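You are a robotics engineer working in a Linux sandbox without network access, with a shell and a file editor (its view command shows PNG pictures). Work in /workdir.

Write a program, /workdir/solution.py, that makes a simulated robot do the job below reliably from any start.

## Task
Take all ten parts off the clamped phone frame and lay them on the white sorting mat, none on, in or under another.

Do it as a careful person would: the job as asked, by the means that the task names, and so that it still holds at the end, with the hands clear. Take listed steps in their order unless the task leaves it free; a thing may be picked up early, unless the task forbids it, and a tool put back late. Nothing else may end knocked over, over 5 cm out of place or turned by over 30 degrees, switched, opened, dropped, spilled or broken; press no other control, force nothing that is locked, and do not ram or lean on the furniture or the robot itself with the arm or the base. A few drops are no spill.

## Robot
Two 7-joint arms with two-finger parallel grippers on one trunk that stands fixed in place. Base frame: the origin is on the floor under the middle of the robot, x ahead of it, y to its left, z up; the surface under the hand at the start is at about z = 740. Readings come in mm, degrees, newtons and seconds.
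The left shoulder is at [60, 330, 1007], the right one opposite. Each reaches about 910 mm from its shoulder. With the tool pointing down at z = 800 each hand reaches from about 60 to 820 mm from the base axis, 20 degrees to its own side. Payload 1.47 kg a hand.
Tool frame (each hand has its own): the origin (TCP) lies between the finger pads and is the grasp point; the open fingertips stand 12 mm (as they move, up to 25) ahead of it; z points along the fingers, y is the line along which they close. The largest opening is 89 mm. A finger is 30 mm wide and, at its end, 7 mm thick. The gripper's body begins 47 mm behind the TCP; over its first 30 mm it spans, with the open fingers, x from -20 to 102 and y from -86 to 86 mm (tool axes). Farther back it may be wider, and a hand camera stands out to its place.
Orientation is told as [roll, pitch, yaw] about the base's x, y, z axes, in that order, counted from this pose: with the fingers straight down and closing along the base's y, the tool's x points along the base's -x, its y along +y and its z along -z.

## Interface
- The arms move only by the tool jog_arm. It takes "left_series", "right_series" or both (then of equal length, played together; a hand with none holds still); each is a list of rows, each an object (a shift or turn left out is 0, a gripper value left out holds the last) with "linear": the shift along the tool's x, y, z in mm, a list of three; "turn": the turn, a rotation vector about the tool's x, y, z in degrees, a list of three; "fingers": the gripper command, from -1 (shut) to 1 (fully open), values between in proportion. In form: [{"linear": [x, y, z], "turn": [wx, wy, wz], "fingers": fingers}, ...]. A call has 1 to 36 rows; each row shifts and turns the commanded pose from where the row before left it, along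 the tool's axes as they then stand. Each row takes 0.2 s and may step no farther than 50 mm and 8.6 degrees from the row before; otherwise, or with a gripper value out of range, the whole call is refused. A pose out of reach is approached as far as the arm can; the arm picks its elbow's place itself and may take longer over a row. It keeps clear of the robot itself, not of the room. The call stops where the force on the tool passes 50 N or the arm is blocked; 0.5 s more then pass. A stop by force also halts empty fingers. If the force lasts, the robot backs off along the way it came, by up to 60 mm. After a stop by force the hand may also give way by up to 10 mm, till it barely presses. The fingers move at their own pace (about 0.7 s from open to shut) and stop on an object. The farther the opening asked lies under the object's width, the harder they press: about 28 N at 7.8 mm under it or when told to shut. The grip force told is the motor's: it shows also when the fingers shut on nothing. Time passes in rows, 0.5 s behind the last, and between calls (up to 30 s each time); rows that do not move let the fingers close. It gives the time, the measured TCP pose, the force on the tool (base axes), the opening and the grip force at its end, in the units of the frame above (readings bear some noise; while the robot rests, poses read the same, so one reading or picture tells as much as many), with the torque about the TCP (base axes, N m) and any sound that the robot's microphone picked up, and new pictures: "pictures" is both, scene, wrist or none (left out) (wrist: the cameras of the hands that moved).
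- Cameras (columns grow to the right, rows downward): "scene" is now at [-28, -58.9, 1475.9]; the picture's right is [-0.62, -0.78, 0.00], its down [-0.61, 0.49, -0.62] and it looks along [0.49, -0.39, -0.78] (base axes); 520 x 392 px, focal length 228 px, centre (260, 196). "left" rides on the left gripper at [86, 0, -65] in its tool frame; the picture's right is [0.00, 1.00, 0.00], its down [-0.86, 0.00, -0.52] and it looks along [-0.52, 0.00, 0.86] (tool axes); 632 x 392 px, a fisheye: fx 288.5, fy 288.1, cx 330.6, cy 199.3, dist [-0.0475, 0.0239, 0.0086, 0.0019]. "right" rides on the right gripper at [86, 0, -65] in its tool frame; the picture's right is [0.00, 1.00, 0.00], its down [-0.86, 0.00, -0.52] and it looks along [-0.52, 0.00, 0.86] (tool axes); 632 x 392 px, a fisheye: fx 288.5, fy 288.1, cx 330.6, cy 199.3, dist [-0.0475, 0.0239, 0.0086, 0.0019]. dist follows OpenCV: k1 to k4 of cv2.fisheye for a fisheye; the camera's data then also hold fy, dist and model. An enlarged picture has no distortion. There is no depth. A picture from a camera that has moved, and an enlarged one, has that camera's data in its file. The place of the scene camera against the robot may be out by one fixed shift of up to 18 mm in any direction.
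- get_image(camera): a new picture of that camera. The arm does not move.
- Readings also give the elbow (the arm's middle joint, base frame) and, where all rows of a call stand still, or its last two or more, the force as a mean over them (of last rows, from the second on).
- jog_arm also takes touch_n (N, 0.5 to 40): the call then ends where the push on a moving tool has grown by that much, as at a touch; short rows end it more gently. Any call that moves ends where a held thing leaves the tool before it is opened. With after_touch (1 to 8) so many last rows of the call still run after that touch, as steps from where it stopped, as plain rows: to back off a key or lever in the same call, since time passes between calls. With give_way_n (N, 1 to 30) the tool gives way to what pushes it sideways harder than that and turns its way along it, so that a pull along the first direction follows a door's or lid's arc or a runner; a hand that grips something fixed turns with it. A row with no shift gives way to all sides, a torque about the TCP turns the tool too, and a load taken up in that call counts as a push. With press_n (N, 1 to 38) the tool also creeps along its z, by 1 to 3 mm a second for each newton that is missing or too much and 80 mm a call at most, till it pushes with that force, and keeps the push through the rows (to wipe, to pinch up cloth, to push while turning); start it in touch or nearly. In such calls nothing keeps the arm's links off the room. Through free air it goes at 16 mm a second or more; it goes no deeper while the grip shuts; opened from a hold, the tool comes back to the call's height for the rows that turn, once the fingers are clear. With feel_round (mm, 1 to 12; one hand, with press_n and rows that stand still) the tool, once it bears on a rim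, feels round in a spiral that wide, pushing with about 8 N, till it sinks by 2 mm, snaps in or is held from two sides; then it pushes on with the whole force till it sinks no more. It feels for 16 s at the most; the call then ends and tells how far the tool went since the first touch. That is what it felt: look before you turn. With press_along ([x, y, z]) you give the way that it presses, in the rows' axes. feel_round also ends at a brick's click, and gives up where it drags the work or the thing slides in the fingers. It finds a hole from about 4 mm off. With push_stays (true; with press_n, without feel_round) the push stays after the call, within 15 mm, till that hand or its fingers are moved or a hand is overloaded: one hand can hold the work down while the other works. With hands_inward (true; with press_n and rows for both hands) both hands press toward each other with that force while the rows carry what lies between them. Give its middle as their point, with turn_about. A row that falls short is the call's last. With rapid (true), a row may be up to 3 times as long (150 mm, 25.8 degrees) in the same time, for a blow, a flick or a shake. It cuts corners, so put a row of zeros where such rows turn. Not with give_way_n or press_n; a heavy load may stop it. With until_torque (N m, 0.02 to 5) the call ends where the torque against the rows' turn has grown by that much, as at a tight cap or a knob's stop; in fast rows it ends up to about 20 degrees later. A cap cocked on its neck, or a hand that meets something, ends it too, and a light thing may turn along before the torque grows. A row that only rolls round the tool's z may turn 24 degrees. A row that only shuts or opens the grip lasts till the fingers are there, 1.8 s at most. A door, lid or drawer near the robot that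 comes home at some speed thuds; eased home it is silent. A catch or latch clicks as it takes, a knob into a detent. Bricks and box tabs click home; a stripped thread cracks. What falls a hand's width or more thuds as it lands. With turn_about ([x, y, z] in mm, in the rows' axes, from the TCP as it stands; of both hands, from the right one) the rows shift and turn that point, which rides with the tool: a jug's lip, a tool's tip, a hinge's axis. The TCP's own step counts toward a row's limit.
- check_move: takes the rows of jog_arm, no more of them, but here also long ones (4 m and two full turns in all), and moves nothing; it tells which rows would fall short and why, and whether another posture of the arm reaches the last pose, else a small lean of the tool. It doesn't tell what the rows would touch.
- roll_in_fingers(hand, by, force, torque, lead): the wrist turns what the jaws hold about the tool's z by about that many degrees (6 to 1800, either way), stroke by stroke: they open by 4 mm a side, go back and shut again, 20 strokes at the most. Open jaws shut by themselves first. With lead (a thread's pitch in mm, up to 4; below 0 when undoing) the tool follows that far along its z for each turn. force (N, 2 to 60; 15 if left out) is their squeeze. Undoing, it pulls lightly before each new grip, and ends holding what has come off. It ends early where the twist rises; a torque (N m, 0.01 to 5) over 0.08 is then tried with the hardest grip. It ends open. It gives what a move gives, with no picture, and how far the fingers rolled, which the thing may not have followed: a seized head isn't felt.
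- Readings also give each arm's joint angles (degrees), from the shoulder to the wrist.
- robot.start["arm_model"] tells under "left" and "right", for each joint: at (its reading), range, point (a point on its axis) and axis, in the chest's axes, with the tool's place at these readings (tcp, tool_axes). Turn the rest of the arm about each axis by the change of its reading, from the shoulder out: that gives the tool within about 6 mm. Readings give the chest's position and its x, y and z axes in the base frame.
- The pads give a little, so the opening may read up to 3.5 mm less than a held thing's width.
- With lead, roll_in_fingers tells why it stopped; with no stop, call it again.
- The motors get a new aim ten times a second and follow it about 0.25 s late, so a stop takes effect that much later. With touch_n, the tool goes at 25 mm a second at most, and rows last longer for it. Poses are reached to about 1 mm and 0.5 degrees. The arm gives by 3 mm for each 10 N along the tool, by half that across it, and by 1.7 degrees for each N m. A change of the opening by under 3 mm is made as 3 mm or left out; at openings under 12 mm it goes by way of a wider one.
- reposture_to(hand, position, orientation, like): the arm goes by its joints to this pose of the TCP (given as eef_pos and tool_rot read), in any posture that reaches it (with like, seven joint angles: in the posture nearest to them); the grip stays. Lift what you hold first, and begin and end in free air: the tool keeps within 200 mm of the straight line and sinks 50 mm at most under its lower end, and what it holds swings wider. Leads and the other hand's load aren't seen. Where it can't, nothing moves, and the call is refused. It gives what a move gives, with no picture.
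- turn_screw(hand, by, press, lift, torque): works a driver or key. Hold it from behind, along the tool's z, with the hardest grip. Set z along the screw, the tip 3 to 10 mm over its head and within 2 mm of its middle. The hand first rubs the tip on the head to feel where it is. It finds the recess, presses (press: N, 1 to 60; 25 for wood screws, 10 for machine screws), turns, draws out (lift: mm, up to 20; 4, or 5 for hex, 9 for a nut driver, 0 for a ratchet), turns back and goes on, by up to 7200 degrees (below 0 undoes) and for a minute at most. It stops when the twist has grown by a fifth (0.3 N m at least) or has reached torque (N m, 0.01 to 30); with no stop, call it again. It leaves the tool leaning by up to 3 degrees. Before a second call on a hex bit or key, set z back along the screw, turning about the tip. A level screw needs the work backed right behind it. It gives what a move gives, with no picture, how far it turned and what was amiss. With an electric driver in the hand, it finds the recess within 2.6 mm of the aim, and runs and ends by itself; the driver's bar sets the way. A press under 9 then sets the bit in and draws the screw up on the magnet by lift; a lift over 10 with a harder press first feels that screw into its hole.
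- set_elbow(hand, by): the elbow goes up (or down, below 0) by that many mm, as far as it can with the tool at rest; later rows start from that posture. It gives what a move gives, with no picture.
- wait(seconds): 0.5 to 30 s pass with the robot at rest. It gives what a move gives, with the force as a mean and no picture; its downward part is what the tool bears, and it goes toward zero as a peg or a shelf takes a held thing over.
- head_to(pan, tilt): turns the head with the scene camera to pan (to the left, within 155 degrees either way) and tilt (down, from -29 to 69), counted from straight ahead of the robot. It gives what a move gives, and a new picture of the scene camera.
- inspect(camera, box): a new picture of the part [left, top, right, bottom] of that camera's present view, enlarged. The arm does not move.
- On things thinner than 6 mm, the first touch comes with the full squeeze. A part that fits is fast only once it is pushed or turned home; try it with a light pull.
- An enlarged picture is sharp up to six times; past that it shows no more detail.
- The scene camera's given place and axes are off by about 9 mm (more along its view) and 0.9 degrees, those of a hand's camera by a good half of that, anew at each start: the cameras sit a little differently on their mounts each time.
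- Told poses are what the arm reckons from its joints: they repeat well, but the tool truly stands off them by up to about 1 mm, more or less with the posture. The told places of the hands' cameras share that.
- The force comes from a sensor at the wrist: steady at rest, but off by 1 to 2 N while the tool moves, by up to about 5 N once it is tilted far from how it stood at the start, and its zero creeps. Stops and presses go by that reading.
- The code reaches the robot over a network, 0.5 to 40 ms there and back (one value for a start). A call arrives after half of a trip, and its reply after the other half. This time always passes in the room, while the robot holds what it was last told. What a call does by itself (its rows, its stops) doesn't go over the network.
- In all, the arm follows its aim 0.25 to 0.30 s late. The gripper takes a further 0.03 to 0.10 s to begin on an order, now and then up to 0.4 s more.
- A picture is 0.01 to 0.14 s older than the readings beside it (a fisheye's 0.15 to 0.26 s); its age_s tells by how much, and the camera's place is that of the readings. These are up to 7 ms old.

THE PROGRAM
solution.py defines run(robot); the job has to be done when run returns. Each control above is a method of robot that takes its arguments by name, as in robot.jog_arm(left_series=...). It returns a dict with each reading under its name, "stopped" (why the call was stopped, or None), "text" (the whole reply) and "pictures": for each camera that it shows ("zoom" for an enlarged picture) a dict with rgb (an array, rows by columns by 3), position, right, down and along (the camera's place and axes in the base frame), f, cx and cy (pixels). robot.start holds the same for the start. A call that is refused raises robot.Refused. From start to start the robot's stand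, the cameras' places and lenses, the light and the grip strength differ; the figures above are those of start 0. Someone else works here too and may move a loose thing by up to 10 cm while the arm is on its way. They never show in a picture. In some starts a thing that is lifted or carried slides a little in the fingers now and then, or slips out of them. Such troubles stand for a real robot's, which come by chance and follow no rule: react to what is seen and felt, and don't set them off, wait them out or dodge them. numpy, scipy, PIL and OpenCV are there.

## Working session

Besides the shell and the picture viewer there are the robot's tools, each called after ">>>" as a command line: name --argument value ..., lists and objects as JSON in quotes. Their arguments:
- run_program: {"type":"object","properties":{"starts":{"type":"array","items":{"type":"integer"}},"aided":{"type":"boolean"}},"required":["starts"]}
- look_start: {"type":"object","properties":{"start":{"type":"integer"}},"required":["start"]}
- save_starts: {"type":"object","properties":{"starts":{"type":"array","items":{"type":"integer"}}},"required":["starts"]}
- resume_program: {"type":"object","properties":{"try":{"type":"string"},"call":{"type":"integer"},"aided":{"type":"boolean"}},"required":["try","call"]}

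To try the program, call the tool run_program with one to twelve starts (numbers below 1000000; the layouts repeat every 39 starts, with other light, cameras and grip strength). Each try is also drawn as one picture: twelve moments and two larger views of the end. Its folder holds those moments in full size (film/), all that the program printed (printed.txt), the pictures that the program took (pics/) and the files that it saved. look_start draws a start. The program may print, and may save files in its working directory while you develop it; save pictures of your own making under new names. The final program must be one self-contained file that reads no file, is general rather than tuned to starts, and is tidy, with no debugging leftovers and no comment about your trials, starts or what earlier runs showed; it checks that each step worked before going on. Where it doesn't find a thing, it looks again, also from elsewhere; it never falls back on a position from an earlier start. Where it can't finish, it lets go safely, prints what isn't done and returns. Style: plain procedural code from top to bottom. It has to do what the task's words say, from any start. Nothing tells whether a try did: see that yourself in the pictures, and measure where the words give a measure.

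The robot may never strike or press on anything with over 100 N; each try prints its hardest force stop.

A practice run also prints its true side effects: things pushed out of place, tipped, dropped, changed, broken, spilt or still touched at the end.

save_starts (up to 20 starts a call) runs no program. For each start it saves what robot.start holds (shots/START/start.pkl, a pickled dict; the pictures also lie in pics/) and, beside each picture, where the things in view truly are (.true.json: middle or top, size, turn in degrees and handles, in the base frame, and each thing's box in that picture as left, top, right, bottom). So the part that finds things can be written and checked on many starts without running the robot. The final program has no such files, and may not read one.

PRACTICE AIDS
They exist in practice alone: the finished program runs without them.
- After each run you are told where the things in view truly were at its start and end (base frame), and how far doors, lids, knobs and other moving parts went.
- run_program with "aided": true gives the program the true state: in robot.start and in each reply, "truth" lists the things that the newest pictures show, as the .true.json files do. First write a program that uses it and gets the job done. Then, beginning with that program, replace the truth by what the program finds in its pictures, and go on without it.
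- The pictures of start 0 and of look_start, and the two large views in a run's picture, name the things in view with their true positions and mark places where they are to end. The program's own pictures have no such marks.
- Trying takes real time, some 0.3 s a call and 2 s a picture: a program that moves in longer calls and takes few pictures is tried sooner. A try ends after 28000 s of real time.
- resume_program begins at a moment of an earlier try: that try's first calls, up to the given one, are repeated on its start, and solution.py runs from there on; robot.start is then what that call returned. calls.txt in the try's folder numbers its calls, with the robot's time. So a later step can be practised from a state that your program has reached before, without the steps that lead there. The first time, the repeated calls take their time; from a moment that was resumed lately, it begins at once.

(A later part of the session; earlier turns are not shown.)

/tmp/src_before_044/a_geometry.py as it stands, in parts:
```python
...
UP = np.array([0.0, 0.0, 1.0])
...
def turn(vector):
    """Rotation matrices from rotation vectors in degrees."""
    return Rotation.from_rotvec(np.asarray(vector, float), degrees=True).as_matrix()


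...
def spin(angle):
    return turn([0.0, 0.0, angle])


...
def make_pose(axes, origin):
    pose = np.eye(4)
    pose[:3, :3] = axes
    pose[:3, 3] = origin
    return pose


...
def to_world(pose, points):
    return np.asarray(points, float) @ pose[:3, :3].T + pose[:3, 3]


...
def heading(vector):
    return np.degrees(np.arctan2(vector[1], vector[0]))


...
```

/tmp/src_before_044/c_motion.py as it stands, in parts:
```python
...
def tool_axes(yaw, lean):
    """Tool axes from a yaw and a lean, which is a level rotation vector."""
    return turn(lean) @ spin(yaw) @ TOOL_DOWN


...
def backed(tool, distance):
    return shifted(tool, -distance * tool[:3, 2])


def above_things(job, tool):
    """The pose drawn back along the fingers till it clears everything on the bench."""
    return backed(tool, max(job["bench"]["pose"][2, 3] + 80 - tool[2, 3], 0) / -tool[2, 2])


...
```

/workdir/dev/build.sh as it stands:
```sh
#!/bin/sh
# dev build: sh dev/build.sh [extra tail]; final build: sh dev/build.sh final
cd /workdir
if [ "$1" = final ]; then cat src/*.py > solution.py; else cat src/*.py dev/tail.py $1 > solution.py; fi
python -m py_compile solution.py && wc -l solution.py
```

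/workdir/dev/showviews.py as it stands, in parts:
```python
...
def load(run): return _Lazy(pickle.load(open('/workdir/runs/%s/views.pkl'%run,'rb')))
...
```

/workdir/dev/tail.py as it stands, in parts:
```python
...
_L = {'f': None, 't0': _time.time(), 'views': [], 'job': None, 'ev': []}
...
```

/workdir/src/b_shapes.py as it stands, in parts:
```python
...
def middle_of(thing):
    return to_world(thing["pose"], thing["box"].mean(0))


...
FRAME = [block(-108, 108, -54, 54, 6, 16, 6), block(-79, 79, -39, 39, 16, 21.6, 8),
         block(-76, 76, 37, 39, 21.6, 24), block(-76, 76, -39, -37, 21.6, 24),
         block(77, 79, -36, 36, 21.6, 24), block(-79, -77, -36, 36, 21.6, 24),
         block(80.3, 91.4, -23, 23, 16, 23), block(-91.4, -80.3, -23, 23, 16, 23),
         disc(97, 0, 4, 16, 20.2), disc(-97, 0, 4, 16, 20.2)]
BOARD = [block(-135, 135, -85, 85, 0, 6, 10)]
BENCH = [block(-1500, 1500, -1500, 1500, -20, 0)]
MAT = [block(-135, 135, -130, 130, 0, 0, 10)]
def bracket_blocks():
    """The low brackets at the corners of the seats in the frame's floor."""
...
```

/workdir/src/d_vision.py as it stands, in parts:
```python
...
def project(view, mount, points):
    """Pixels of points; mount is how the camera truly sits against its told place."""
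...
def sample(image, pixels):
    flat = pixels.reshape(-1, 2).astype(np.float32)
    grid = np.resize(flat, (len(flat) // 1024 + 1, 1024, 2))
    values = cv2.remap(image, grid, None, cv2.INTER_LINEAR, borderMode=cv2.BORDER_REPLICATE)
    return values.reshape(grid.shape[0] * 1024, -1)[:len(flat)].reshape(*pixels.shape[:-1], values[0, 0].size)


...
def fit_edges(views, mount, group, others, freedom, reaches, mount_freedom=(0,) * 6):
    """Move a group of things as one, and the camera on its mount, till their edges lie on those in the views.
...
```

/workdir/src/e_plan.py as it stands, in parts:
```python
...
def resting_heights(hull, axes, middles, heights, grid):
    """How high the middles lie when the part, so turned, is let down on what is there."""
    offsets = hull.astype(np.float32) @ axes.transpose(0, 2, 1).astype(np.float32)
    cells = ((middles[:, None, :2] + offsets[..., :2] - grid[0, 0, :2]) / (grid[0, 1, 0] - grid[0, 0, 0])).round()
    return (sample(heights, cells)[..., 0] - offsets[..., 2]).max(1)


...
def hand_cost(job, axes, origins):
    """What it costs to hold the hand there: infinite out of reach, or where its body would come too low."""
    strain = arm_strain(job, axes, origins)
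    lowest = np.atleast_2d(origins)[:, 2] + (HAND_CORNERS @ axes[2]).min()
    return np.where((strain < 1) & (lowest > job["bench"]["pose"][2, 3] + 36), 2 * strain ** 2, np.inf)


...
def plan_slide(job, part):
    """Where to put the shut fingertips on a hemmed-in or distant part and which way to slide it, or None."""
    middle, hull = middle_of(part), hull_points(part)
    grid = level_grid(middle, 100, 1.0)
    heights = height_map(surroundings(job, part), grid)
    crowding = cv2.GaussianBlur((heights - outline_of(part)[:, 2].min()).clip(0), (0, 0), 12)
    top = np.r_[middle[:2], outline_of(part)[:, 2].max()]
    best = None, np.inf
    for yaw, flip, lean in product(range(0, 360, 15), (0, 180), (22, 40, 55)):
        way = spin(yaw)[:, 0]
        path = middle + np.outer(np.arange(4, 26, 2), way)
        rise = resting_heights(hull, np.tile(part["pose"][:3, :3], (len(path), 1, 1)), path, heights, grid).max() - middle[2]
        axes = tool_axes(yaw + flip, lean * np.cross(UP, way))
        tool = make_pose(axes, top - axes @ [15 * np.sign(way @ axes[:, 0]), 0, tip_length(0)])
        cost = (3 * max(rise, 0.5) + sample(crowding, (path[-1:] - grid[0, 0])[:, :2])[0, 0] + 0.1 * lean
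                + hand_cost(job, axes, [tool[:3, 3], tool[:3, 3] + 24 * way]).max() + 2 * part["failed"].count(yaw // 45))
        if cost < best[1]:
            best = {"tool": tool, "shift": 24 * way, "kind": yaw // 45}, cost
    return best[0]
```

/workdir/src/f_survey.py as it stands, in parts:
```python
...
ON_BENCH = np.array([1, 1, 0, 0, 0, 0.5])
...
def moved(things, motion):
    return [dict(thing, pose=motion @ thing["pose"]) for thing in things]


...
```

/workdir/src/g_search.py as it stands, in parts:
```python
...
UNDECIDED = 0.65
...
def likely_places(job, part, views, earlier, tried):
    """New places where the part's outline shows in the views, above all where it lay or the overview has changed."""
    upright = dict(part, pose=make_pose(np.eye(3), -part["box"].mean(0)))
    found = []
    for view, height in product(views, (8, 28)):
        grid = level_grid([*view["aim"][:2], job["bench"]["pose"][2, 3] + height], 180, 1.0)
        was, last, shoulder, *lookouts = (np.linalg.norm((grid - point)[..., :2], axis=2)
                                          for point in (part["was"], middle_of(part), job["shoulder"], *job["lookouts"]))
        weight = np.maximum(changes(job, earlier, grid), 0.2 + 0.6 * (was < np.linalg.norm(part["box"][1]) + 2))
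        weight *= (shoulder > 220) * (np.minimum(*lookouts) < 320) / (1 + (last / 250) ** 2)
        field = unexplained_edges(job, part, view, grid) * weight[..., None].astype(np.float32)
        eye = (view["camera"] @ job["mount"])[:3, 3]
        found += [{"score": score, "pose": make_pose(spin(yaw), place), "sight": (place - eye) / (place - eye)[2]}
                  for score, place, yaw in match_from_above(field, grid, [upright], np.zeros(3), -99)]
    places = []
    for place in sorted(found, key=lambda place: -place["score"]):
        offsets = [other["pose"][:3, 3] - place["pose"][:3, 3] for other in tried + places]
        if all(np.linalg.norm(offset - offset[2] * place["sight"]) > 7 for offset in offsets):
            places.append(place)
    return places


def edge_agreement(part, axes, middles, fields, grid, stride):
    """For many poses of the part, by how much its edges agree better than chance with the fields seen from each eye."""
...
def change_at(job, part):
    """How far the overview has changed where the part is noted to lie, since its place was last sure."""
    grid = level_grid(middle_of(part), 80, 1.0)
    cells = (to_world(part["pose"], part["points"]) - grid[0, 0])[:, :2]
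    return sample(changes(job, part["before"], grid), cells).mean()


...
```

```bash
cd /workdir && cat > dev/x_hand.py <<'E'


# ---- dev: in half of the starts pretend that the head camera does not show the board
_views_of_bench = views_of_bench
def views_of_bench(job):
    views = _views_of_bench(job)
    if int(job['robot'].start['right_eef_pos'][2]) % 2: next(views); _L['ev'].append('byhand')
    return views
E
sh dev/build.sh dev/x_hand.py; python - <<'E'
import pickle
for s in [69,12,50]+list(range(200,215)):
    try: st=pickle.load(open('/workdir/shots/%d/start.pkl'%s,'rb')); print(s,int(st['right_eef_pos'][2])%2,end=' | ')
    except Exception: pass
E
```

```text
1452 solution.py
69 0 | 12 1 | 200 0 | 201 1 | 202 0 | 203 1 | 204 1 | 205 1 | 206 1 | 207 0 | 208 1 | 209 1 | 210 1 | 211 1 | 212 0 | 213 1 | 214 1 | 
```

>>> run_program --starts '[69,12,200,201,202,203,204,205,206,207,218,230]' --aided true

```text
start 69: the program ran to its end; ended at 422 s after 248 calls; force stops 0; side effects: none; picture: runs/056_start69/film.png
truly, at the start (base frame, mm): white sorting mat top [464.0, -600.0, 740.0], turned 90.0 degrees; blue charging board middle [486.0, -238.0, 764.0], turned -90.0 degrees; vibration motor middle [452.0, -238.0, 764.0], turned -90.0 degrees; green main board middle [479.0, -336.0, 764.0], turned -90.0 degrees; earpiece middle [479.0, -367.0, 764.0], turned -90.0 degrees; small camera module middle [458.0, -367.0, 765.0], turned -90.0 degrees; large camera module middle [501.0, -367.0, 765.0], turned -90.0 degrees; black pouch battery middle [479.0, -283.0, 764.0], turned -90.0 degrees; orange ribbon connector middle [472.0, -289.0, 768.0], turned -90.0 degrees; loudspeaker module middle [495.0, -238.0, 768.0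], turned -90.0 degrees; antenna cover middle [496.0, -336.0, 768.0], turned -90.0 degrees; clamped phone frame middle [479.0, -300.0, 755.0], turned -90.0 degrees; blue work board middle [474.0, -300.0, 743.0], turned -90.0 degrees
truly, at the end (base frame, mm): white sorting mat top [464.0, -600.0, 740.0], turned 90.0 degrees; blue charging board middle [505.0, -575.0, 741.0], turned -90.0 degrees; vibration motor middle [465.0, -663.0, 742.0], turned -90.0 degrees; green main board middle [394.0, -624.0, 741.0], turned -90.0 degrees; earpiece middle [561.0, -576.0, 742.0], turned 90.0 degrees; small camera module middle [369.0, -576.0, 743.0], turned 90.0 degrees; large camera module middle [457.0, -623.0, 744.0], turned -180.0 degrees; black pouch battery middle [537.0, -638.0, 743.0], turned 90.0 degrees; orange ribbon connector middle [514.0, -703.0, 742.0], turned 180.0 degrees; loudspeaker module middle [369.0, -695.0, 742.0], turned 180.0 degrees; antenna cover middle [418.0, -687.0, 742.0], turned 90.0 degrees; clamped phone frame middle [478.0, -299.0, 755.0], turned -89.0 degrees; blue work board middle [474.0, -300.0, 743.0], turned -90.0 degrees
All ten parts lie apart on the mat.
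TRUE 10 seen; off: []
 435s

start 12: the program ran to its end; ended at 414 s after 253 calls; force stops 0; side effects: none; picture: runs/056_start12/film.png
truly, at the start (base frame, mm): white sorting mat top [858.0, -202.0, 740.0], turned 135.0 degrees; blue charging board middle [618.0, 69.0, 764.0], turned -45.0 degrees; vibration motor middle [594.0, 45.0, 764.0], turned -45.0 degrees; green main board middle [682.0, -5.0, 764.0], turned -45.0 degrees; earpiece middle [704.0, -27.0, 764.0], turned -45.0 degrees; large camera module middle [720.0, -11.0, 765.0], turned -45.0 degrees; black pouch battery middle [645.0, 33.0, 764.0], turned -45.0 degrees; orange ribbon connector middle [644.0, 23.0, 768.0], turned -45.0 degrees; loudspeaker module middle [624.0, 76.0, 768.0], turned -45.0 degrees; antenna cover middle [694.0, 7.0, 768.0], turned -45.0 degrees; clamped phone frame middle [657.0, 20.0, 755.0], turned -45.0 degrees; blue work board middle [653.0, 17.0, 743.0], turned -45.0 degrees
truly, at the end (base frame, mm): white sorting mat top [858.0, -202.0, 740.0], turned 135.0 degrees; blue charging board middle [786.0, -128.0, 741.0], turned -45.0 degrees; vibration motor middle [836.0, -314.0, 742.0], turned -90.0 degrees; green main board middle [747.0, -189.0, 741.0], turned -45.0 degrees; earpiece middle [814.0, -100.0, 742.0], turned 45.0 degrees; small camera module middle [864.0, -343.0, 743.0], turned -1.0 degrees; large camera module middle [865.0, -285.0, 744.0], turned -90.0 degrees; black pouch battery middle [846.0, -156.0, 743.0], turned 45.0 degrees; orange ribbon connector middle [841.0, -252.0, 742.0], turned 45.0 degrees; loudspeaker module middle [767.0, -247.0, 742.0], turned -135.0 degrees; antenna cover middle [808.0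, -219.0, 742.0], turned 45.0 degrees; clamped phone frame middle [653.0, 19.0, 755.0], turned -46.0 degrees; blue work board middle [653.0, 17.0, 743.0], turned -45.0 degrees
All ten parts lie apart on the mat.
TRUE 10 seen; off: []
byhand 437s

start 200: the program ran to its end; ended at 419 s after 250 calls; force stops 0; side effects: none; picture: runs/056_start200/film.png
truly, at the start (base frame, mm): white sorting mat top [464.0, -600.0, 740.0], turned 90.0 degrees; blue charging board middle [486.0, -238.0, 764.0], turned -90.0 degrees; vibration motor middle [452.0, -238.0, 764.0], turned -90.0 degrees; green main board middle [479.0, -336.0, 764.0], turned -90.0 degrees; earpiece middle [479.0, -367.0, 764.0], turned -90.0 degrees; small camera module middle [458.0, -367.0, 765.0], turned -90.0 degrees; large camera module middle [501.0, -367.0, 765.0], turned -90.0 degrees; black pouch battery middle [479.0, -283.0, 764.0], turned -90.0 degrees; orange ribbon connector middle [472.0, -289.0, 768.0], turned -90.0 degrees; loudspeaker module middle [495.0, -238.0, 768.0], turned -90.0 degrees; antenna cover middle [496.0, -336.0, 768.0], turned -90.0 degrees; clamped phone frame middle [479.0, -300.0, 755.0], turned -90.0 degrees; blue work board middle [474.0, -300.0, 743.0], turned -90.0 degrees
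truly, at the end (base frame, mm): white sorting mat top [464.0, -600.0, 740.0], turned 90.0 degrees; blue charging board middle [506.0, -578.0, 741.0], turned -92.0 degrees; vibration motor middle [457.0, -656.0, 742.0], turned -90.0 degrees; green main board middle [394.0, -624.0, 741.0], turned -90.0 degrees; earpiece middle [561.0, -574.0, 742.0], turned 90.0 degrees; small camera module middle [368.0, -575.0, 743.0], turned 90.0 degrees; large camera module middle [457.0, -615.0, 744.0], turned 180.0 degrees; black pouch battery middle [536.0, -640.0, 743.0], turned 90.0 degrees; orange ribbon connector middle [513.0, -703.0, 742.0], turned 180.0 degrees; loudspeaker module middle [368.0, -696.0, 742.0], turned -180.0 degrees; antenna cover middle [417.0, -687.0, 742.0], turned 90.0 degrees; clamped phone frame middle [477.0, -300.0, 755.0], turned -89.0 degrees; blue work board middle [474.0, -300.0, 743.0], turned -90.0 degrees
All ten parts lie apart on the mat.
TRUE 10 seen; off: []
 436s

start 201: the program ran to its end; ended at 414 s after 254 calls; force stops 0; side effects: none; picture: runs/056_start201/film.png
truly, at the start (base frame, mm): white sorting mat top [788.0, -132.0, 740.0], turned 135.0 degrees; blue charging board middle [547.0, 140.0, 764.0], turned -45.0 degrees; vibration motor middle [523.0, 116.0, 764.0], turned -45.0 degrees; green main board middle [612.0, 66.0, 764.0], turned -45.0 degrees; earpiece middle [634.0, 44.0, 764.0], turned -45.0 degrees; small camera module middle [619.0, 29.0, 765.0], turned -45.0 degrees; large camera module middle [649.0, 59.0, 765.0], turned -45.0 degrees; black pouch battery middle [574.0, 103.0, 764.0], turned -45.0 degrees; orange ribbon connector middle [573.0, 94.0, 768.0], turned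 -45.0 degrees; loudspeaker module middle [554.0, 146.0, 768.0], turned -45.0 degrees; antenna cover middle [624.0, 78.0, 768.0], turned -45.0 degrees; clamped phone frame middle [586.0, 91.0, 755.0], turned -45.0 degrees; blue work board middle [583.0, 88.0, 743.0], turned -45.0 degrees
truly, at the end (base frame, mm): white sorting mat top [788.0, -132.0, 740.0], turned 135.0 degrees; blue charging board middle [799.0, -63.0, 741.0], turned -45.0 degrees; vibration motor middle [794.0, -271.0, 742.0], turned -135.0 degrees; green main board middle [697.0, -142.0, 741.0], turned -45.0 degrees; earpiece middle [674.0, -97.0, 742.0], turned -45.0 degrees; small camera module middle [646.0, -125.0, 743.0], turned 135.0 degrees; large camera module middle [737.0, -91.0, 744.0], turned -45.0 degrees; black pouch battery middle [793.0, -158.0, 743.0], turned -135.0 degrees; orange ribbon connector middle [844.0, -198.0, 742.0], turned 45.0 degrees; loudspeaker module middle [765.0, -245.0, 742.0], turned -135.0 degrees; antenna cover middle [730.0, -198.0, 742.0], turned -45.0 degrees; clamped phone frame middle [584.0, 90.0, 755.0], turned -45.0 degrees; blue work board middle [583.0, 88.0, 743.0], turned -45.0 degrees
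All ten parts lie apart on the mat.
TRUE 10 seen; off: []
byhand 433s

start 202: the program ran to its end; ended at 411 s after 252 calls; force stops 0; side effects: none; picture: runs/056_start202/film.png
truly, at the start (base frame, mm): white sorting mat top [823.0, -167.0, 740.0], turned 135.0 degrees; blue charging board middle [583.0, 105.0, 764.0], turned -45.0 degrees; vibration motor middle [559.0, 81.0, 764.0], turned -45.0 degrees; green main board middle [647.0, 30.0, 764.0], turned -45.0 degrees; earpiece middle [669.0, 8.0, 764.0], turned -45.0 degrees; small camera module middle [654.0, -6.0, 765.0], turned -45.0 degrees; large camera module middle [684.0, 24.0, 765.0], turned -45.0 degrees; black pouch battery middle [610.0, 68.0, 764.0], turned -45.0 degrees; orange ribbon connector middle [609.0, 59.0, 768.0], turned -45.0 degrees; loudspeaker module middle [589.0, 111.0, 768.0], turned -45.0 degrees; antenna cover middle [659.0, 42.0, 768.0], turned -45.0 degrees; clamped phone frame middle [622.0, 56.0, 755.0], turned -45.0 degrees; blue work board middle [618.0, 52.0, 743.0], turned -45.0 degrees
truly, at the end (base frame, mm): white sorting mat top [823.0, -167.0, 740.0], turned 135.0 degrees; blue charging board middle [795.0, -48.0, 741.0], turned -45.0 degrees; vibration motor middle [829.0, -308.0, 742.0], turned -90.0 degrees; green main board middle [705.0, -150.0, 741.0], turned -45.0 degrees; earpiece middle [807.0, -92.0, 742.0], turned 45.0 degrees; small camera module middle [852.0, -285.0, 743.0], turned 45.0 degrees; large camera module middle [744.0, -99.0, 744.0], turned -45.0 degrees; black pouch battery middle [802.0, -167.0, 743.0], turned 45.0 degrees; orange ribbon connector middle [841.0, -252.0, 742.0], turned 45.0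 degrees; loudspeaker module middle [768.0, -245.0, 742.0], turned -135.0 degrees; antenna cover middle [733.0, -200.0, 742.0], turned -45.0 degrees; clamped phone frame middle [618.0, 53.0, 755.0], turned -45.0 degrees; blue work board middle [618.0, 52.0, 743.0], turned -45.0 degrees
All ten parts lie apart on the mat.
TRUE 10 seen; off: []
 436s

start 203: the program ran to its end; ended at 415 s after 250 calls; force stops 0; side effects: none; picture: runs/056_start203/film.png
truly, at the start (base frame, mm): white sorting mat top [514.0, -550.0, 740.0], turned 90.0 degrees; blue charging board middle [536.0, -188.0, 764.0], turned -90.0 degrees; vibration motor middle [502.0, -188.0, 764.0], turned -90.0 degrees; green main board middle [529.0, -286.0, 764.0], turned -90.0 degrees; earpiece middle [529.0, -317.0, 764.0], turned -90.0 degrees; small camera module middle [508.0, -317.0, 765.0], turned -90.0 degrees; large camera module middle [551.0, -317.0, 765.0], turned -90.0 degrees; black pouch battery middle [529.0, -233.0, 764.0], turned -90.0 degrees; orange ribbon connector middle [522.0, -239.0, 768.0], turned -90.0 degrees; loudspeaker module middle [545.0, -188.0, 768.0], turned -90.0 degrees; antenna cover middle [546.0, -286.0, 768.0], turned -90.0 degrees; clamped phone frame middle [529.0, -250.0, 755.0], turned -90.0 degrees; blue work board middle [524.0, -250.0, 743.0], turned -90.0 degrees
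truly, at the end (base frame, mm): white sorting mat top [514.0, -550.0, 740.0], turned 90.0 degrees; blue charging board middle [515.0, -534.0, 741.0], turned -90.0 degrees; vibration motor middle [506.0, -613.0, 742.0], turned -90.0 degrees; green main board middle [443.0, -581.0, 741.0], turned -90.0 degrees; earpiece middle [611.0, -533.0, 742.0], turned -90.0 degrees; small camera module middle [419.0, -533.0, 743.0], turned 90.0 degrees; large camera module middle [507.0, -574.0, 744.0], turned 180.0 degrees; black pouch battery middle [586.0, -591.0, 743.0], turned 90.0 degrees; orange ribbon connector middle [563.0, -654.0, 742.0], turned 180.0 degrees; loudspeaker module middle [418.0, -646.0, 742.0], turned -180.0 degrees; antenna cover middle [467.0, -639.0, 742.0], turned 90.0 degrees; clamped phone frame middle [526.0, -251.0, 755.0], turned -90.0 degrees; blue work board middle [524.0, -250.0, 743.0], turned -90.0 degrees
All ten parts lie apart on the mat.
TRUE 10 seen; off: []
byhand 436s

start 204: the program ran to its end; ended at 419 s after 264 calls; force stops 0; side effects: none; picture: runs/056_start204/film.png
truly, at the start (base frame, mm): white sorting mat top [788.0, -61.0, 740.0], turned 135.0 degrees; blue charging board middle [547.0, 211.0, 764.0], turned -45.0 degrees; vibration motor middle [523.0, 187.0, 764.0], turned -45.0 degrees; green main board middle [612.0, 136.0, 764.0], turned -45.0 degrees; earpiece middle [634.0, 115.0, 764.0], turned -45.0 degrees; small camera module middle [619.0, 100.0, 765.0], turned -45.0 degrees; large camera module middle [649.0, 130.0, 765.0], turned -45.0 degrees; black pouch battery middle [574.0, 174.0, 764.0], turned -45.0 degrees; orange ribbon connector middle [573.0, 165.0,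 768.0], turned -45.0 degrees; loudspeaker module middle [554.0, 217.0, 768.0], turned -45.0 degrees; antenna cover middle [624.0, 148.0, 768.0], turned -45.0 degrees; clamped phone frame middle [586.0, 162.0, 755.0], turned -45.0 degrees; blue work board middle [583.0, 158.0, 743.0], turned -45.0 degrees
truly, at the end (base frame, mm): white sorting mat top [788.0, -61.0, 740.0], turned 135.0 degrees; blue charging board middle [753.0, 63.0, 741.0], turned -45.0 degrees; vibration motor middle [764.0, -94.0, 742.0], turned -45.0 degrees; green main board middle [747.0, -9.0, 741.0], turned -51.0 degrees; earpiece middle [781.0, -54.0, 742.0], turned -45.0 degrees; small camera module middle [844.0, -118.0, 743.0], turned 45.0 degrees; large camera module middle [827.0, -156.0, 744.0], turned -45.0 degrees; black pouch battery middle [686.0, -60.0, 743.0], turned -135.0 degrees; orange ribbon connector middle [787.0, -128.0, 742.0], turned 46.0 degrees; loudspeaker module middle [787.0, -184.0, 742.0], turned -45.0 degrees; antenna cover middle [726.0, -122.0, 742.0], turned -135.0 degrees; clamped phone frame middle [583.0, 159.0, 755.0], turned -46.0 degrees; blue work board middle [583.0, 158.0, 743.0], turned -45.0 degrees
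All ten parts lie apart on the mat.
TRUE 10 seen; off: []
byhand carry:main  locate:main + 440s

start 205: the program ran to its end; ended at 417 s after 252 calls; force stops 0; side effects: none; picture: runs/056_start205/film.png
truly, at the start (base frame, mm): white sorting mat top [414.0, -550.0, 740.0], turned 90.0 degrees; blue charging board middle [436.0, -188.0, 764.0], turned -90.0 degrees; vibration motor middle [402.0, -188.0, 764.0], turned -90.0 degrees; green main board middle [429.0, -286.0, 764.0], turned -90.0 degrees; earpiece middle [429.0, -317.0, 764.0], turned -90.0 degrees; small camera module middle [408.0, -317.0, 765.0], turned -90.0 degrees; large camera module middle [451.0, -317.0, 765.0], turned -90.0 degrees; black pouch battery middle [429.0, -233.0, 764.0], turned -90.0 degrees; orange ribbon connector middle [422.0, -239.0, 768.0], turned -90.0 degrees; loudspeaker module middle [445.0, -188.0, 768.0], turned -90.0 degrees; antenna cover middle [446.0, -286.0, 768.0], turned -90.0 degrees; clamped phone frame middle [429.0, -250.0, 755.0], turned -90.0 degrees; blue work board middle [424.0, -250.0, 743.0], turned -90.0 degrees
truly, at the end (base frame, mm): white sorting mat top [414.0, -550.0, 740.0], turned 90.0 degrees; blue charging board middle [455.0, -526.0, 741.0], turned -90.0 degrees; vibration motor middle [415.0, -614.0, 742.0], turned -90.0 degrees; green main board middle [343.0, -574.0, 741.0], turned -90.0 degrees; earpiece middle [511.0, -527.0, 742.0], turned 90.0 degrees; small camera module middle [318.0, -525.0, 743.0], turned 90.0 degrees; large camera module middle [406.0, -575.0, 744.0], turned -180.0 degrees; black pouch battery middle [487.0, -589.0, 743.0], turned 90.0 degrees; orange ribbon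 connector middle [462.0, -654.0, 742.0], turned -180.0 degrees; loudspeaker module middle [319.0, -646.0, 742.0], turned -180.0 degrees; antenna cover middle [366.0, -638.0, 742.0], turned 90.0 degrees; clamped phone frame middle [427.0, -250.0, 755.0], turned -90.0 degrees; blue work board middle [424.0, -250.0, 743.0], turned -90.0 degrees
All ten parts lie apart on the mat.
TRUE 10 seen; off: []
byhand 440s

start 206: the program ran to its end; ended at 469 s after 286 calls; force stops 0; side effects: none; picture: runs/056_start206/film.png
truly, at the start (base frame, mm): white sorting mat top [823.0, -238.0, 740.0], turned 135.0 degrees; blue charging board middle [583.0, 34.0, 764.0], turned -45.0 degrees; green main board middle [647.0, -40.0, 764.0], turned -45.0 degrees; earpiece middle [669.0, -62.0, 764.0], turned -45.0 degrees; large camera module middle [684.0, -47.0, 765.0], turned -45.0 degrees; black pouch battery middle [610.0, -3.0, 764.0], turned -45.0 degrees; orange ribbon connector middle [609.0, -12.0, 768.0], turned -45.0 degrees; loudspeaker module middle [589.0, 40.0, 768.0], turned -45.0 degrees; antenna cover middle [659.0, -28.0, 768.0], turned -45.0 degrees; clamped phone frame middle [622.0, -15.0, 755.0], turned -45.0 degrees; blue work board middle [618.0, -18.0, 743.0], turned -45.0 degrees
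truly, at the end (base frame, mm): white sorting mat top [823.0, -238.0, 740.0], turned 135.0 degrees; blue charging board middle [812.0, -135.0, 741.0], turned -45.0 degrees; vibration motor middle [827.0, -378.0, 742.0], turned -90.0 degrees; green main board middle [817.0, -276.0, 741.0], turned -45.0 degrees; earpiece middle [829.0, -176.0, 742.0], turned 46.0 degrees; small camera module middle [851.0, -354.0, 743.0], turned -46.0 degrees; large camera module middle [699.0, -248.0, 744.0], turned -135.0 degrees; black pouch battery middle [768.0, -201.0, 743.0], turned -136.0 degrees; orange ribbon connector middle [841.0, -323.0, 742.0], turned 43.0 degrees; loudspeaker module middle [773.0, -321.0, 742.0], turned -135.0 degrees; antenna cover middle [739.0, -276.0, 742.0], turned 135.0 degrees; clamped phone frame middle [616.0, -18.0, 755.0], turned -46.0 degrees; blue work board middle [618.0, -18.0, 743.0], turned -45.0 degrees
All ten parts lie apart on the mat.
TRUE 10 seen; off: []
byhand carry:batte locate:batte+ 481s

start 207: the program ran to its end; ended at 410 s after 254 calls; force stops 0; side effects: none; picture: runs/056_start207/film.png
truly, at the start (base frame, mm): white sorting mat top [858.0, -202.0, 740.0], turned 135.0 degrees; blue charging board middle [618.0, 69.0, 764.0], turned -45.0 degrees; vibration motor middle [594.0, 45.0, 764.0], turned -45.0 degrees; green main board middle [682.0, -5.0, 764.0], turned -45.0 degrees; earpiece middle [704.0, -27.0, 764.0], turned -45.0 degrees; small camera module middle [689.0, -42.0, 765.0], turned -45.0 degrees; large camera module middle [720.0, -11.0, 765.0], turned -45.0 degrees; black pouch battery middle [645.0, 33.0, 764.0], turned -45.0 degrees; orange ribbon connector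 middle [644.0, 23.0, 768.0], turned -45.0 degrees; loudspeaker module middle [624.0, 76.0, 768.0], turned -45.0 degrees; antenna cover middle [694.0, 7.0, 768.0], turned -45.0 degrees; clamped phone frame middle [657.0, 20.0, 755.0], turned -45.0 degrees; blue work board middle [653.0, 17.0, 743.0], turned -45.0 degrees
truly, at the end (base frame, mm): white sorting mat top [858.0, -202.0, 740.0], turned 135.0 degrees; blue charging board middle [806.0, -94.0, 741.0], turned -45.0 degrees; vibration motor middle [835.0, -315.0, 742.0], turned -89.0 degrees; green main board middle [745.0, -190.0, 741.0], turned -45.0 degrees; earpiece middle [892.0, -314.0, 742.0], turned 0.0 degrees; small camera module middle [864.0, -343.0, 743.0], turned 0.0 degrees; large camera module middle [864.0, -286.0, 744.0], turned -90.0 degrees; black pouch battery middle [846.0, -145.0, 743.0], turned 45.0 degrees; orange ribbon connector middle [842.0, -252.0, 742.0], turned 45.0 degrees; loudspeaker module middle [767.0, -247.0, 742.0], turned -135.0 degrees; antenna cover middle [813.0, -213.0, 742.0], turned 45.0 degrees; clamped phone frame middle [654.0, 18.0, 755.0], turned -44.0 degrees; blue work board middle [653.0, 17.0, 743.0], turned -45.0 degrees
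All ten parts lie apart on the mat.
TRUE 10 seen; off: []
 418s

start 218: the program ran to its end; ended at 412 s after 256 calls; force stops 0; side effects: none; picture: runs/056_start218/film.png
truly, at the start (base frame, mm): white sorting mat top [788.0, -202.0, 740.0], turned 135.0 degrees; blue charging board middle [547.0, 69.0, 764.0], turned -45.0 degrees; vibration motor middle [523.0, 45.0, 764.0], turned -45.0 degrees; green main board middle [612.0, -5.0, 764.0], turned -45.0 degrees; earpiece middle [634.0, -27.0, 764.0], turned -45.0 degrees; small camera module middle [619.0, -42.0, 765.0], turned -45.0 degrees; large camera module middle [649.0, -11.0, 765.0], turned -45.0 degrees; black pouch battery middle [574.0, 33.0, 764.0], turned -45.0 degrees; orange ribbon connector middle [573.0, 23.0, 768.0], turned -45.0 degrees; loudspeaker module middle [554.0, 76.0, 768.0], turned -45.0 degrees; antenna cover middle [624.0, 7.0, 768.0], turned -45.0 degrees; clamped phone frame middle [586.0, 20.0, 755.0], turned -45.0 degrees; blue work board middle [583.0, 17.0, 743.0], turned -45.0 degrees
truly, at the end (base frame, mm): white sorting mat top [788.0, -202.0, 740.0], turned 135.0 degrees; blue charging board middle [787.0, -123.0, 741.0], turned -45.0 degrees; vibration motor middle [736.0, -286.0, 742.0], turned -135.0 degrees; green main board middle [680.0, -218.0, 741.0], turned -135.0 degrees; earpiece middle [725.0, -128.0, 742.0], turned -45.0 degrees; small camera module middle [713.0, -264.0, 743.0], turned -45.0 degrees; large camera module middle [714.0, -173.0, 744.0], turned -135.0 degrees; black pouch battery middle [827.0, -230.0, 743.0], turned 45.0 degrees; orange ribbon connector middle [781.0, -275.0, 742.0], turned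 -45.0 degrees; loudspeaker module middle [776.0, -326.0, 742.0], turned -135.0 degrees; antenna cover middle [765.0, -190.0, 742.0], turned -135.0 degrees; clamped phone frame middle [583.0, 17.0, 755.0], turned -45.0 degrees; blue work board middle [583.0, 17.0, 743.0], turned -45.0 degrees
All ten parts lie apart on the mat.
TRUE 10 seen; off: []
byhand 437s

start 230: the program ran to its end; ended at 419 s after 254 calls; force stops 0; side effects: none; picture: runs/056_start230/film.png
truly, at the start (base frame, mm): white sorting mat top [823.0, -167.0, 740.0], turned 135.0 degrees; blue charging board middle [583.0, 105.0, 764.0], turned -45.0 degrees; vibration motor middle [559.0, 81.0, 764.0], turned -45.0 degrees; green main board middle [647.0, 30.0, 764.0], turned -45.0 degrees; earpiece middle [669.0, 8.0, 764.0], turned -45.0 degrees; small camera module middle [654.0, -6.0, 765.0], turned -45.0 degrees; large camera module middle [684.0, 24.0, 765.0], turned -45.0 degrees; black pouch battery middle [610.0, 68.0, 764.0], turned -45.0 degrees; orange ribbon connector middle [609.0, 59.0, 768.0], turned -45.0 degrees; loudspeaker module middle [589.0, 111.0, 768.0], turned -45.0 degrees; antenna cover middle [659.0, 42.0, 768.0], turned -45.0 degrees; clamped phone frame middle [622.0, 56.0, 755.0], turned -45.0 degrees; blue work board middle [618.0, 52.0, 743.0], turned -45.0 degrees
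truly, at the end (base frame, mm): white sorting mat top [823.0, -167.0, 740.0], turned 135.0 degrees; blue charging board middle [795.0, -48.0, 741.0], turned -45.0 degrees; vibration motor middle [829.0, -307.0, 742.0], turned -90.0 degrees; green main board middle [705.0, -149.0, 741.0], turned -45.0 degrees; earpiece middle [806.0, -94.0, 742.0], turned 45.0 degrees; small camera module middle [851.0, -285.0, 743.0], turned 44.0 degrees; large camera module middle [746.0, -99.0, 744.0], turned -45.0 degrees; black pouch battery middle [801.0, -166.0, 743.0], turned 45.0 degrees; orange ribbon connector middle [840.0, -251.0, 742.0], turned 45.0 degrees; loudspeaker module middle [767.0, -245.0, 742.0], turned -135.0 degrees; antenna cover middle [733.0, -200.0, 742.0], turned -45.0 degrees; clamped phone frame middle [619.0, 54.0, 755.0], turned -45.0 degrees; blue work board middle [618.0, 52.0, 743.0], turned -45.0 degrees
All ten parts lie apart on the mat.
TRUE 10 seen; off: []
unwind 429s
```

```bash
cd /workdir; grep -h TRUTH runs/056_start69/log.txt | cut -c1-420; cat > dev/margins.py <<'E'
import sys,glob,ast,numpy as np,cv2
def rect(t):
    c=np.array(t.get('centre',t.get('top')))[:2]; a=np.radians(t['yaw']); R=np.array([[np.cos(a),-np.sin(a)],[np.sin(a),np.cos(a)]]); h=np.array(t['size'][:2])/2
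    s=np.linspace(-1,1,41); P=np.vstack([np.c_[s,0*s+k] for k in (-1,1)]+[np.c_[0*s+k,s] for k in (-1,1)])*h
    return P@R.T+c,c,R,h
def margins(T):
    mat=T.pop('white sorting mat'); _,c,R,h=rect(mat)
    P={n:rect(t)[0] for n,t in T.items() if 'frame' not in n and 'work board' not in n}
    border=min((h-np.abs((p-c)@R)).min() for p in P.values())
    gap=min(np.linalg.norm(P[a][:,None]-P[b],axis=2).min() for a in P for b in P if a<b)
    return len(P),border,gap,max(T[n]['centre'][2] for n in P)
if __name__=='__main__':
    out=[]
    for pat in sys.argv[1:]:
        for r in sorted(glob.glob('/workdir/runs/%s*'%pat)):
            L=[l for l in open(r+'/log.txt') if 'TRUTH' in l]
            if L: out.append('%s: n%d b%.0f g%.0f z%.0f'%(r.split('start')[1],*margins(ast.literal_eval(L[0].split('TRUTH ')[1]))))
    print(' | '.join(out))
E
python dev/margins.py 053 056; cat src/*.py > /tmp/all.py; python - <<'E'
import ast,collections,re
s=open('/tmp/all.py').read(); t=ast.parse(s)
loads=collections.Counter(n.id for n in ast.walk(t) if isinstance(n,ast.Name) and isinstance(n.ctx,ast.Load))
for n in t.body:
    names=[n.name] if isinstance(n,ast.FunctionDef) else [x.id for tt in getattr(n,'targets',[]) for x in ast.walk(tt) if isinstance(x,ast.Name)] if isinstance(n,ast.Assign) else [(a.asname or a.name) for a in n.names] if isinstance(n,(ast.Import,ast.ImportFrom)) else []
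    for k in names:
        if not loads[k]: print('unused',k)
    if isinstance(n,ast.FunctionDef):
        L={x.id for x in ast.walk(n) if isinstance(x,ast.Name) and isinstance(x.ctx,ast.Load)}
        for k in {x.id for x in ast.walk(n) if isinstance(x,ast.Name) and isinstance(x.ctx,ast.Store)}|{a.arg for a in n.args.args}:
            if k not in L and k!='_': print('unused local',n.name,k)
print(len(s.split('\n')),'lines; long:',[(i+1,len(l)) for i,l in enumerate(s.split('\n')) if len(l)>120])
E
```

```text
  435 TRUTH {'white sorting mat': {'name': 'white sorting mat', 'top': [464.0, -600.0, 740.0], 'size': [270.0, 260.0], 'yaw': 90.0}, 'blue charging board': {'name': 'blue charging board', 'centre': [505.0, -575.0, 741.0], 'size': [18.0, 46.0, 3.0], 'yaw': -90.0, 'tilt': 0, 'foot_top_z': [740.0, 743.0]}, 'vibration motor': {'name': 'vibration motor', 'centre': [465.0, -663.0, 742.0], 'size': [10.0, 10.0, 4.0], 'yaw': 
41: n10 b21 g11 z744 | 61: n10 b14 g21 z744 | 67: n10 b24 g27 z744 | 68: n10 b26 g16 z744 | 69: n10 b-236 g0 z768 | 70: n10 b26 g25 z744 | 71: n10 b21 g19 z744 | 72: n10 b25 g25 z744 | 73: n10 b28 g12 z744 | 74: n10 b19 g20 z744 | 75: n10 b24 g24 z744 | 76: n10 b22 g19 z744 | 12: n10 b23 g12 z744 | 200: n10 b25 g24 z744 | 201: n10 b25 g20 z744 | 202: n10 b22 g19 z744 | 203: n10 b25 g22 z744 | 204: n10 b14 g20 z744 | 205: n10 b25 g26 z744 | 206: n10 b26 g18 z744 | 207: n10 b13 g23 z744 | 218: n10 b25 g21 z744 | 230: n10 b22 g19 z744 | 69: n10 b24 g26 z744
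unused run
1365 lines; long: [(251, 122), (471, 130), (473, 122), (488, 124), (741, 125), (745, 122), (778, 121), (810, 121), (879, 122), (904, 122), (982, 121), (1029, 122), (1051, 126), (1098, 122), (1103, 126), (1160, 123), (1309, 121)]
```

```bash
cd /workdir && awk 'length>120 {print FILENAME":"FNR": "$0}' src/*.py
```

```text
src/c_motion.py:74:     return [make_pose(tool_axes(yaw + change * s, spin(change * level * s) @ (lean + tilt * s)), start[:3, 3] + shift * s)
src/d_vision.py:129:             likeness = cv2.contourArea(cv2.convexHull(contour)) / max(np.prod(sides), 1) * np.prod(np.minimum(ratios, 1 / ratios))
src/d_vision.py:131:                 best = make_pose(spin(angle + 90 * (sides[1] > sides[0])), grid[0, 0] + step * np.r_[middle, 0]), likeness
src/d_vision.py:146:     """Places on the grid, best first, where the group's upper edges match the field: score, place and turn of the pivot."""
src/e_plan.py:235:         rise = resting_heights(hull, np.tile(part["pose"][:3, :3], (len(path), 1, 1)), path, heights, grid).max() - middle[2]
src/e_plan.py:239:                 + hand_cost(job, axes, [tool[:3, 3], tool[:3, 3] + 24 * way]).max() + 2 * part["failed"].count(yaw // 45))
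src/f_survey.py:30:     poses = [above_things(job, backed(make_pose(tool_axes(heading(out) + yaw, lean * np.cross(out, UP)), point), height))
src/f_survey.py:62:         motion, _, support = fit_edges([view], job["mount"], moved(group, guess), others, 2 * ON_BENCH, (10, 6, 4, 3, 2))
src/f_survey.py:131:     """Seek the white mat, and where the board now lies, from over the frame or beside it; then see the mat from above."""
src/f_survey.py:156:         return np.r_[change, np.ravel([project(view, mount, to_world(motion, marks)) for view in views] - np.array(seen))]
src/g_search.py:55:                                           for point in (part["was"], middle_of(part), job["shoulder"], *job["lookouts"]))
src/g_search.py:102:         return edge_agreement(part, axes, middles, blurred, grid, stride) - 0.03 * (np.abs(gap) - 1).clip(0) - 0.03 * tilt
src/g_search.py:124:         poses.append(fit_edges(views, job["mount"], [guess], things, [1, 1, 1, *[degrees] * 3], (4, 3, 2))[0] @ guess["pose"])
src/g_search.py:171:     changed = change_at(job, part) if np.linalg.norm(middle - part["was"]) > np.linalg.norm(part["box"][1]) else UNDECIDED
src/g_search.py:176:     """The views to search, lot by lot, each lot with an overview to compare: the mat and frame, then the bench round them."""
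src/g_search.py:233:             motion, _, support = fit_edges(job["overview"][:1], job["mount"], [part], [], [3, 3, 0, 0, 0, 5], (8, 5, 3, 2))
src/h_work.py:138:     for name, blocks, spacing in (("bench", BENCH, 500), ("board", BOARD, 2.5), ("mat", MAT, 2.5), ("frame", FRAME, 2.5),
```

```bash
cd /workdir && cp -r src /tmp/src_before_tidy && python - <<'E'
def sub(p,*pairs):
    s=open('src/'+p).read()
    for a,b in pairs:
        assert s.count(a)==1,(p,a)
        s=s.replace(a,b)
    open('src/'+p,'w').write(s)
sub('c_motion.py',('''    return [make_pose(tool_axes(yaw + change * s, spin(change * level * s) @ (lean + tilt * s)), start[:3, 3] + shift * s)
            for s in np.arange(1, count + 1) / count]''','''    return [make_pose(tool_axes(yaw + change * s, spin(change * level * s) @ (lean + tilt * s)),
                      start[:3, 3] + shift * s) for s in np.arange(1, count + 1) / count]'''))
sub('d_vision.py',('''            likeness = cv2.contourArea(cv2.convexHull(contour)) / max(np.prod(sides), 1) * np.prod(np.minimum(ratios, 1 / ratios))
            if likeness > best[1]:
                best = make_pose(spin(angle + 90 * (sides[1] > sides[0])), grid[0, 0] + step * np.r_[middle, 0]), likeness
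''','''            filled = cv2.contourArea(cv2.convexHull(contour)) / max(np.prod(sides), 1)
            likeness = filled * np.prod(np.minimum(ratios, 1 / ratios))
            if likeness > best[1]:
                axes = spin(angle + 90 * (sides[1] > sides[0]))
                best = make_pose(axes, grid[0, 0] + step * np.r_[middle, 0]), likeness
'''),('''"""Places on the grid, best first, where the group's upper edges match the field: score, place and turn of the pivot."""''','''"""Where the group's upper edges match the field, best first: the score, and the pivot's place and turn."""'''))
sub('e_plan.py',('''        rise = resting_heights(hull, np.tile(part["pose"][:3, :3], (len(path), 1, 1)), path, heights, grid).max() - middle[2]
''','''        unturned = np.tile(part["pose"][:3, :3], (len(path), 1, 1))
        rise = resting_heights(hull, unturned, path, heights, grid).max() - middle[2]
'''),('''        cost = (3 * max(rise, 0.5) + sample(crowding, (path[-1:] - grid[0, 0])[:, :2])[0, 0] + 0.1 * lean
                + hand_cost(job, axes, [tool[:3, 3], tool[:3, 3] + 24 * way]).max() + 2 * part["failed"].count(yaw // 45))
''','''        cost = (3 * max(rise, 0.5) + sample(crowding, (path[-1:] - grid[0, 0])[:, :2])[0, 0] + 0.1 * lean
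                + hand_cost(job, axes, [tool[:3, 3], tool[:3, 3] + 24 * way]).max()
                + 2 * part["failed"].count(yaw // 45))
'''))
sub('f_survey.py',('''    poses = [above_things(job, backed(make_pose(tool_axes(heading(out) + yaw, lean * np.cross(out, UP)), point), height))
             for lean in (0, 8, -8, 16, -16, 24, 32, 40)]
''','''    options = [tool_axes(heading(out) + yaw, lean * np.cross(out, UP)) for lean in (0, 8, -8, 16, -16, 24, 32, 40)]
    poses = [above_things(job, backed(make_pose(axes, point), height)) for axes in options]
'''),('''        motion, _, support = fit_edges([view], job["mount"], moved(group, guess), others, 2 * ON_BENCH, (10, 6, 4, 3, 2))
''','''        motion, _, support = fit_edges([view], job["mount"], moved(group, guess), others, 2 * ON_BENCH,
                                       (10, 6, 4, 3, 2))
'''),('''"""Seek the white mat, and where the board now lies, from over the frame or beside it; then see the mat from above."""''','''"""Seek the white mat and the board from over the frame or beside it, and make sure of the mat from above it."""'''),
('''        return np.r_[change, np.ravel([project(view, mount, to_world(motion, marks)) for view in views] - np.array(seen))]
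''','''        expected = [project(view, mount, to_world(motion, marks)) for view in views]
        return np.r_[change, np.subtract(expected, seen).ravel()]
'''))
sub('g_search.py',('''        was, last, shoulder, *lookouts = (np.linalg.norm((grid - point)[..., :2], axis=2)
                                          for point in (part["was"], middle_of(part), job["shoulder"], *job["lookouts"]))
''','''        points = part["was"], middle_of(part), job["shoulder"], *job["lookouts"]
        was, last, shoulder, *lookouts = (np.linalg.norm((grid - point)[..., :2], axis=2) for point in points)
'''),('''        return edge_agreement(part, axes, middles, blurred, grid, stride) - 0.03 * (np.abs(gap) - 1).clip(0) - 0.03 * tilt
''','''        return edge_agreement(part, axes, middles, blurred, grid, stride) - 0.03 * ((np.abs(gap) - 1).clip(0) + tilt)
'''),('''        poses.append(fit_edges(views, job["mount"], [guess], things, [1, 1, 1, *[degrees] * 3], (4, 3, 2))[0] @ guess["pose"])
''','''        motion = fit_edges(views, job["mount"], [guess], things, [1, 1, 1, *[degrees] * 3], (4, 3, 2))[0]
        poses.append(motion @ guess["pose"])
'''),('''    changed = change_at(job, part) if np.linalg.norm(middle - part["was"]) > np.linalg.norm(part["box"][1]) else UNDECIDED
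''','''    elsewhere = np.linalg.norm(middle - part["was"]) > np.linalg.norm(part["box"][1])
    changed = change_at(job, part) if elsewhere else UNDECIDED
'''),('''"""The views to search, lot by lot, each lot with an overview to compare: the mat and frame, then the bench round them."""''','''"""Lots of views to search, each with an overview to compare: the mat and frame, then the bench round them."""'''),
('''            motion, _, support = fit_edges(job["overview"][:1], job["mount"], [part], [], [3, 3, 0, 0, 0, 5], (8, 5, 3, 2))
''','''            motion, _, support = fit_edges(job["overview"][:1], job["mount"], [part], [], [3, 3, 0, 0, 0, 5],
                                           (8, 5, 3, 2))
'''))
sub('h_work.py',('''    for name, blocks, spacing in (("bench", BENCH, 500), ("board", BOARD, 2.5), ("mat", MAT, 2.5), ("frame", FRAME, 2.5),
                                  ("brackets", bracket_blocks(), 5)):''','''    for name, blocks, spacing in (("bench", BENCH, 500), ("board", BOARD, 2.5), ("mat", MAT, 2.5),
                                  ("frame", FRAME, 2.5), ("brackets", bracket_blocks(), 5)):'''))
E
awk 'length>120 {print FILENAME":"FNR}' src/*.py; sh dev/build.sh
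```

```text
1453 solution.py
```

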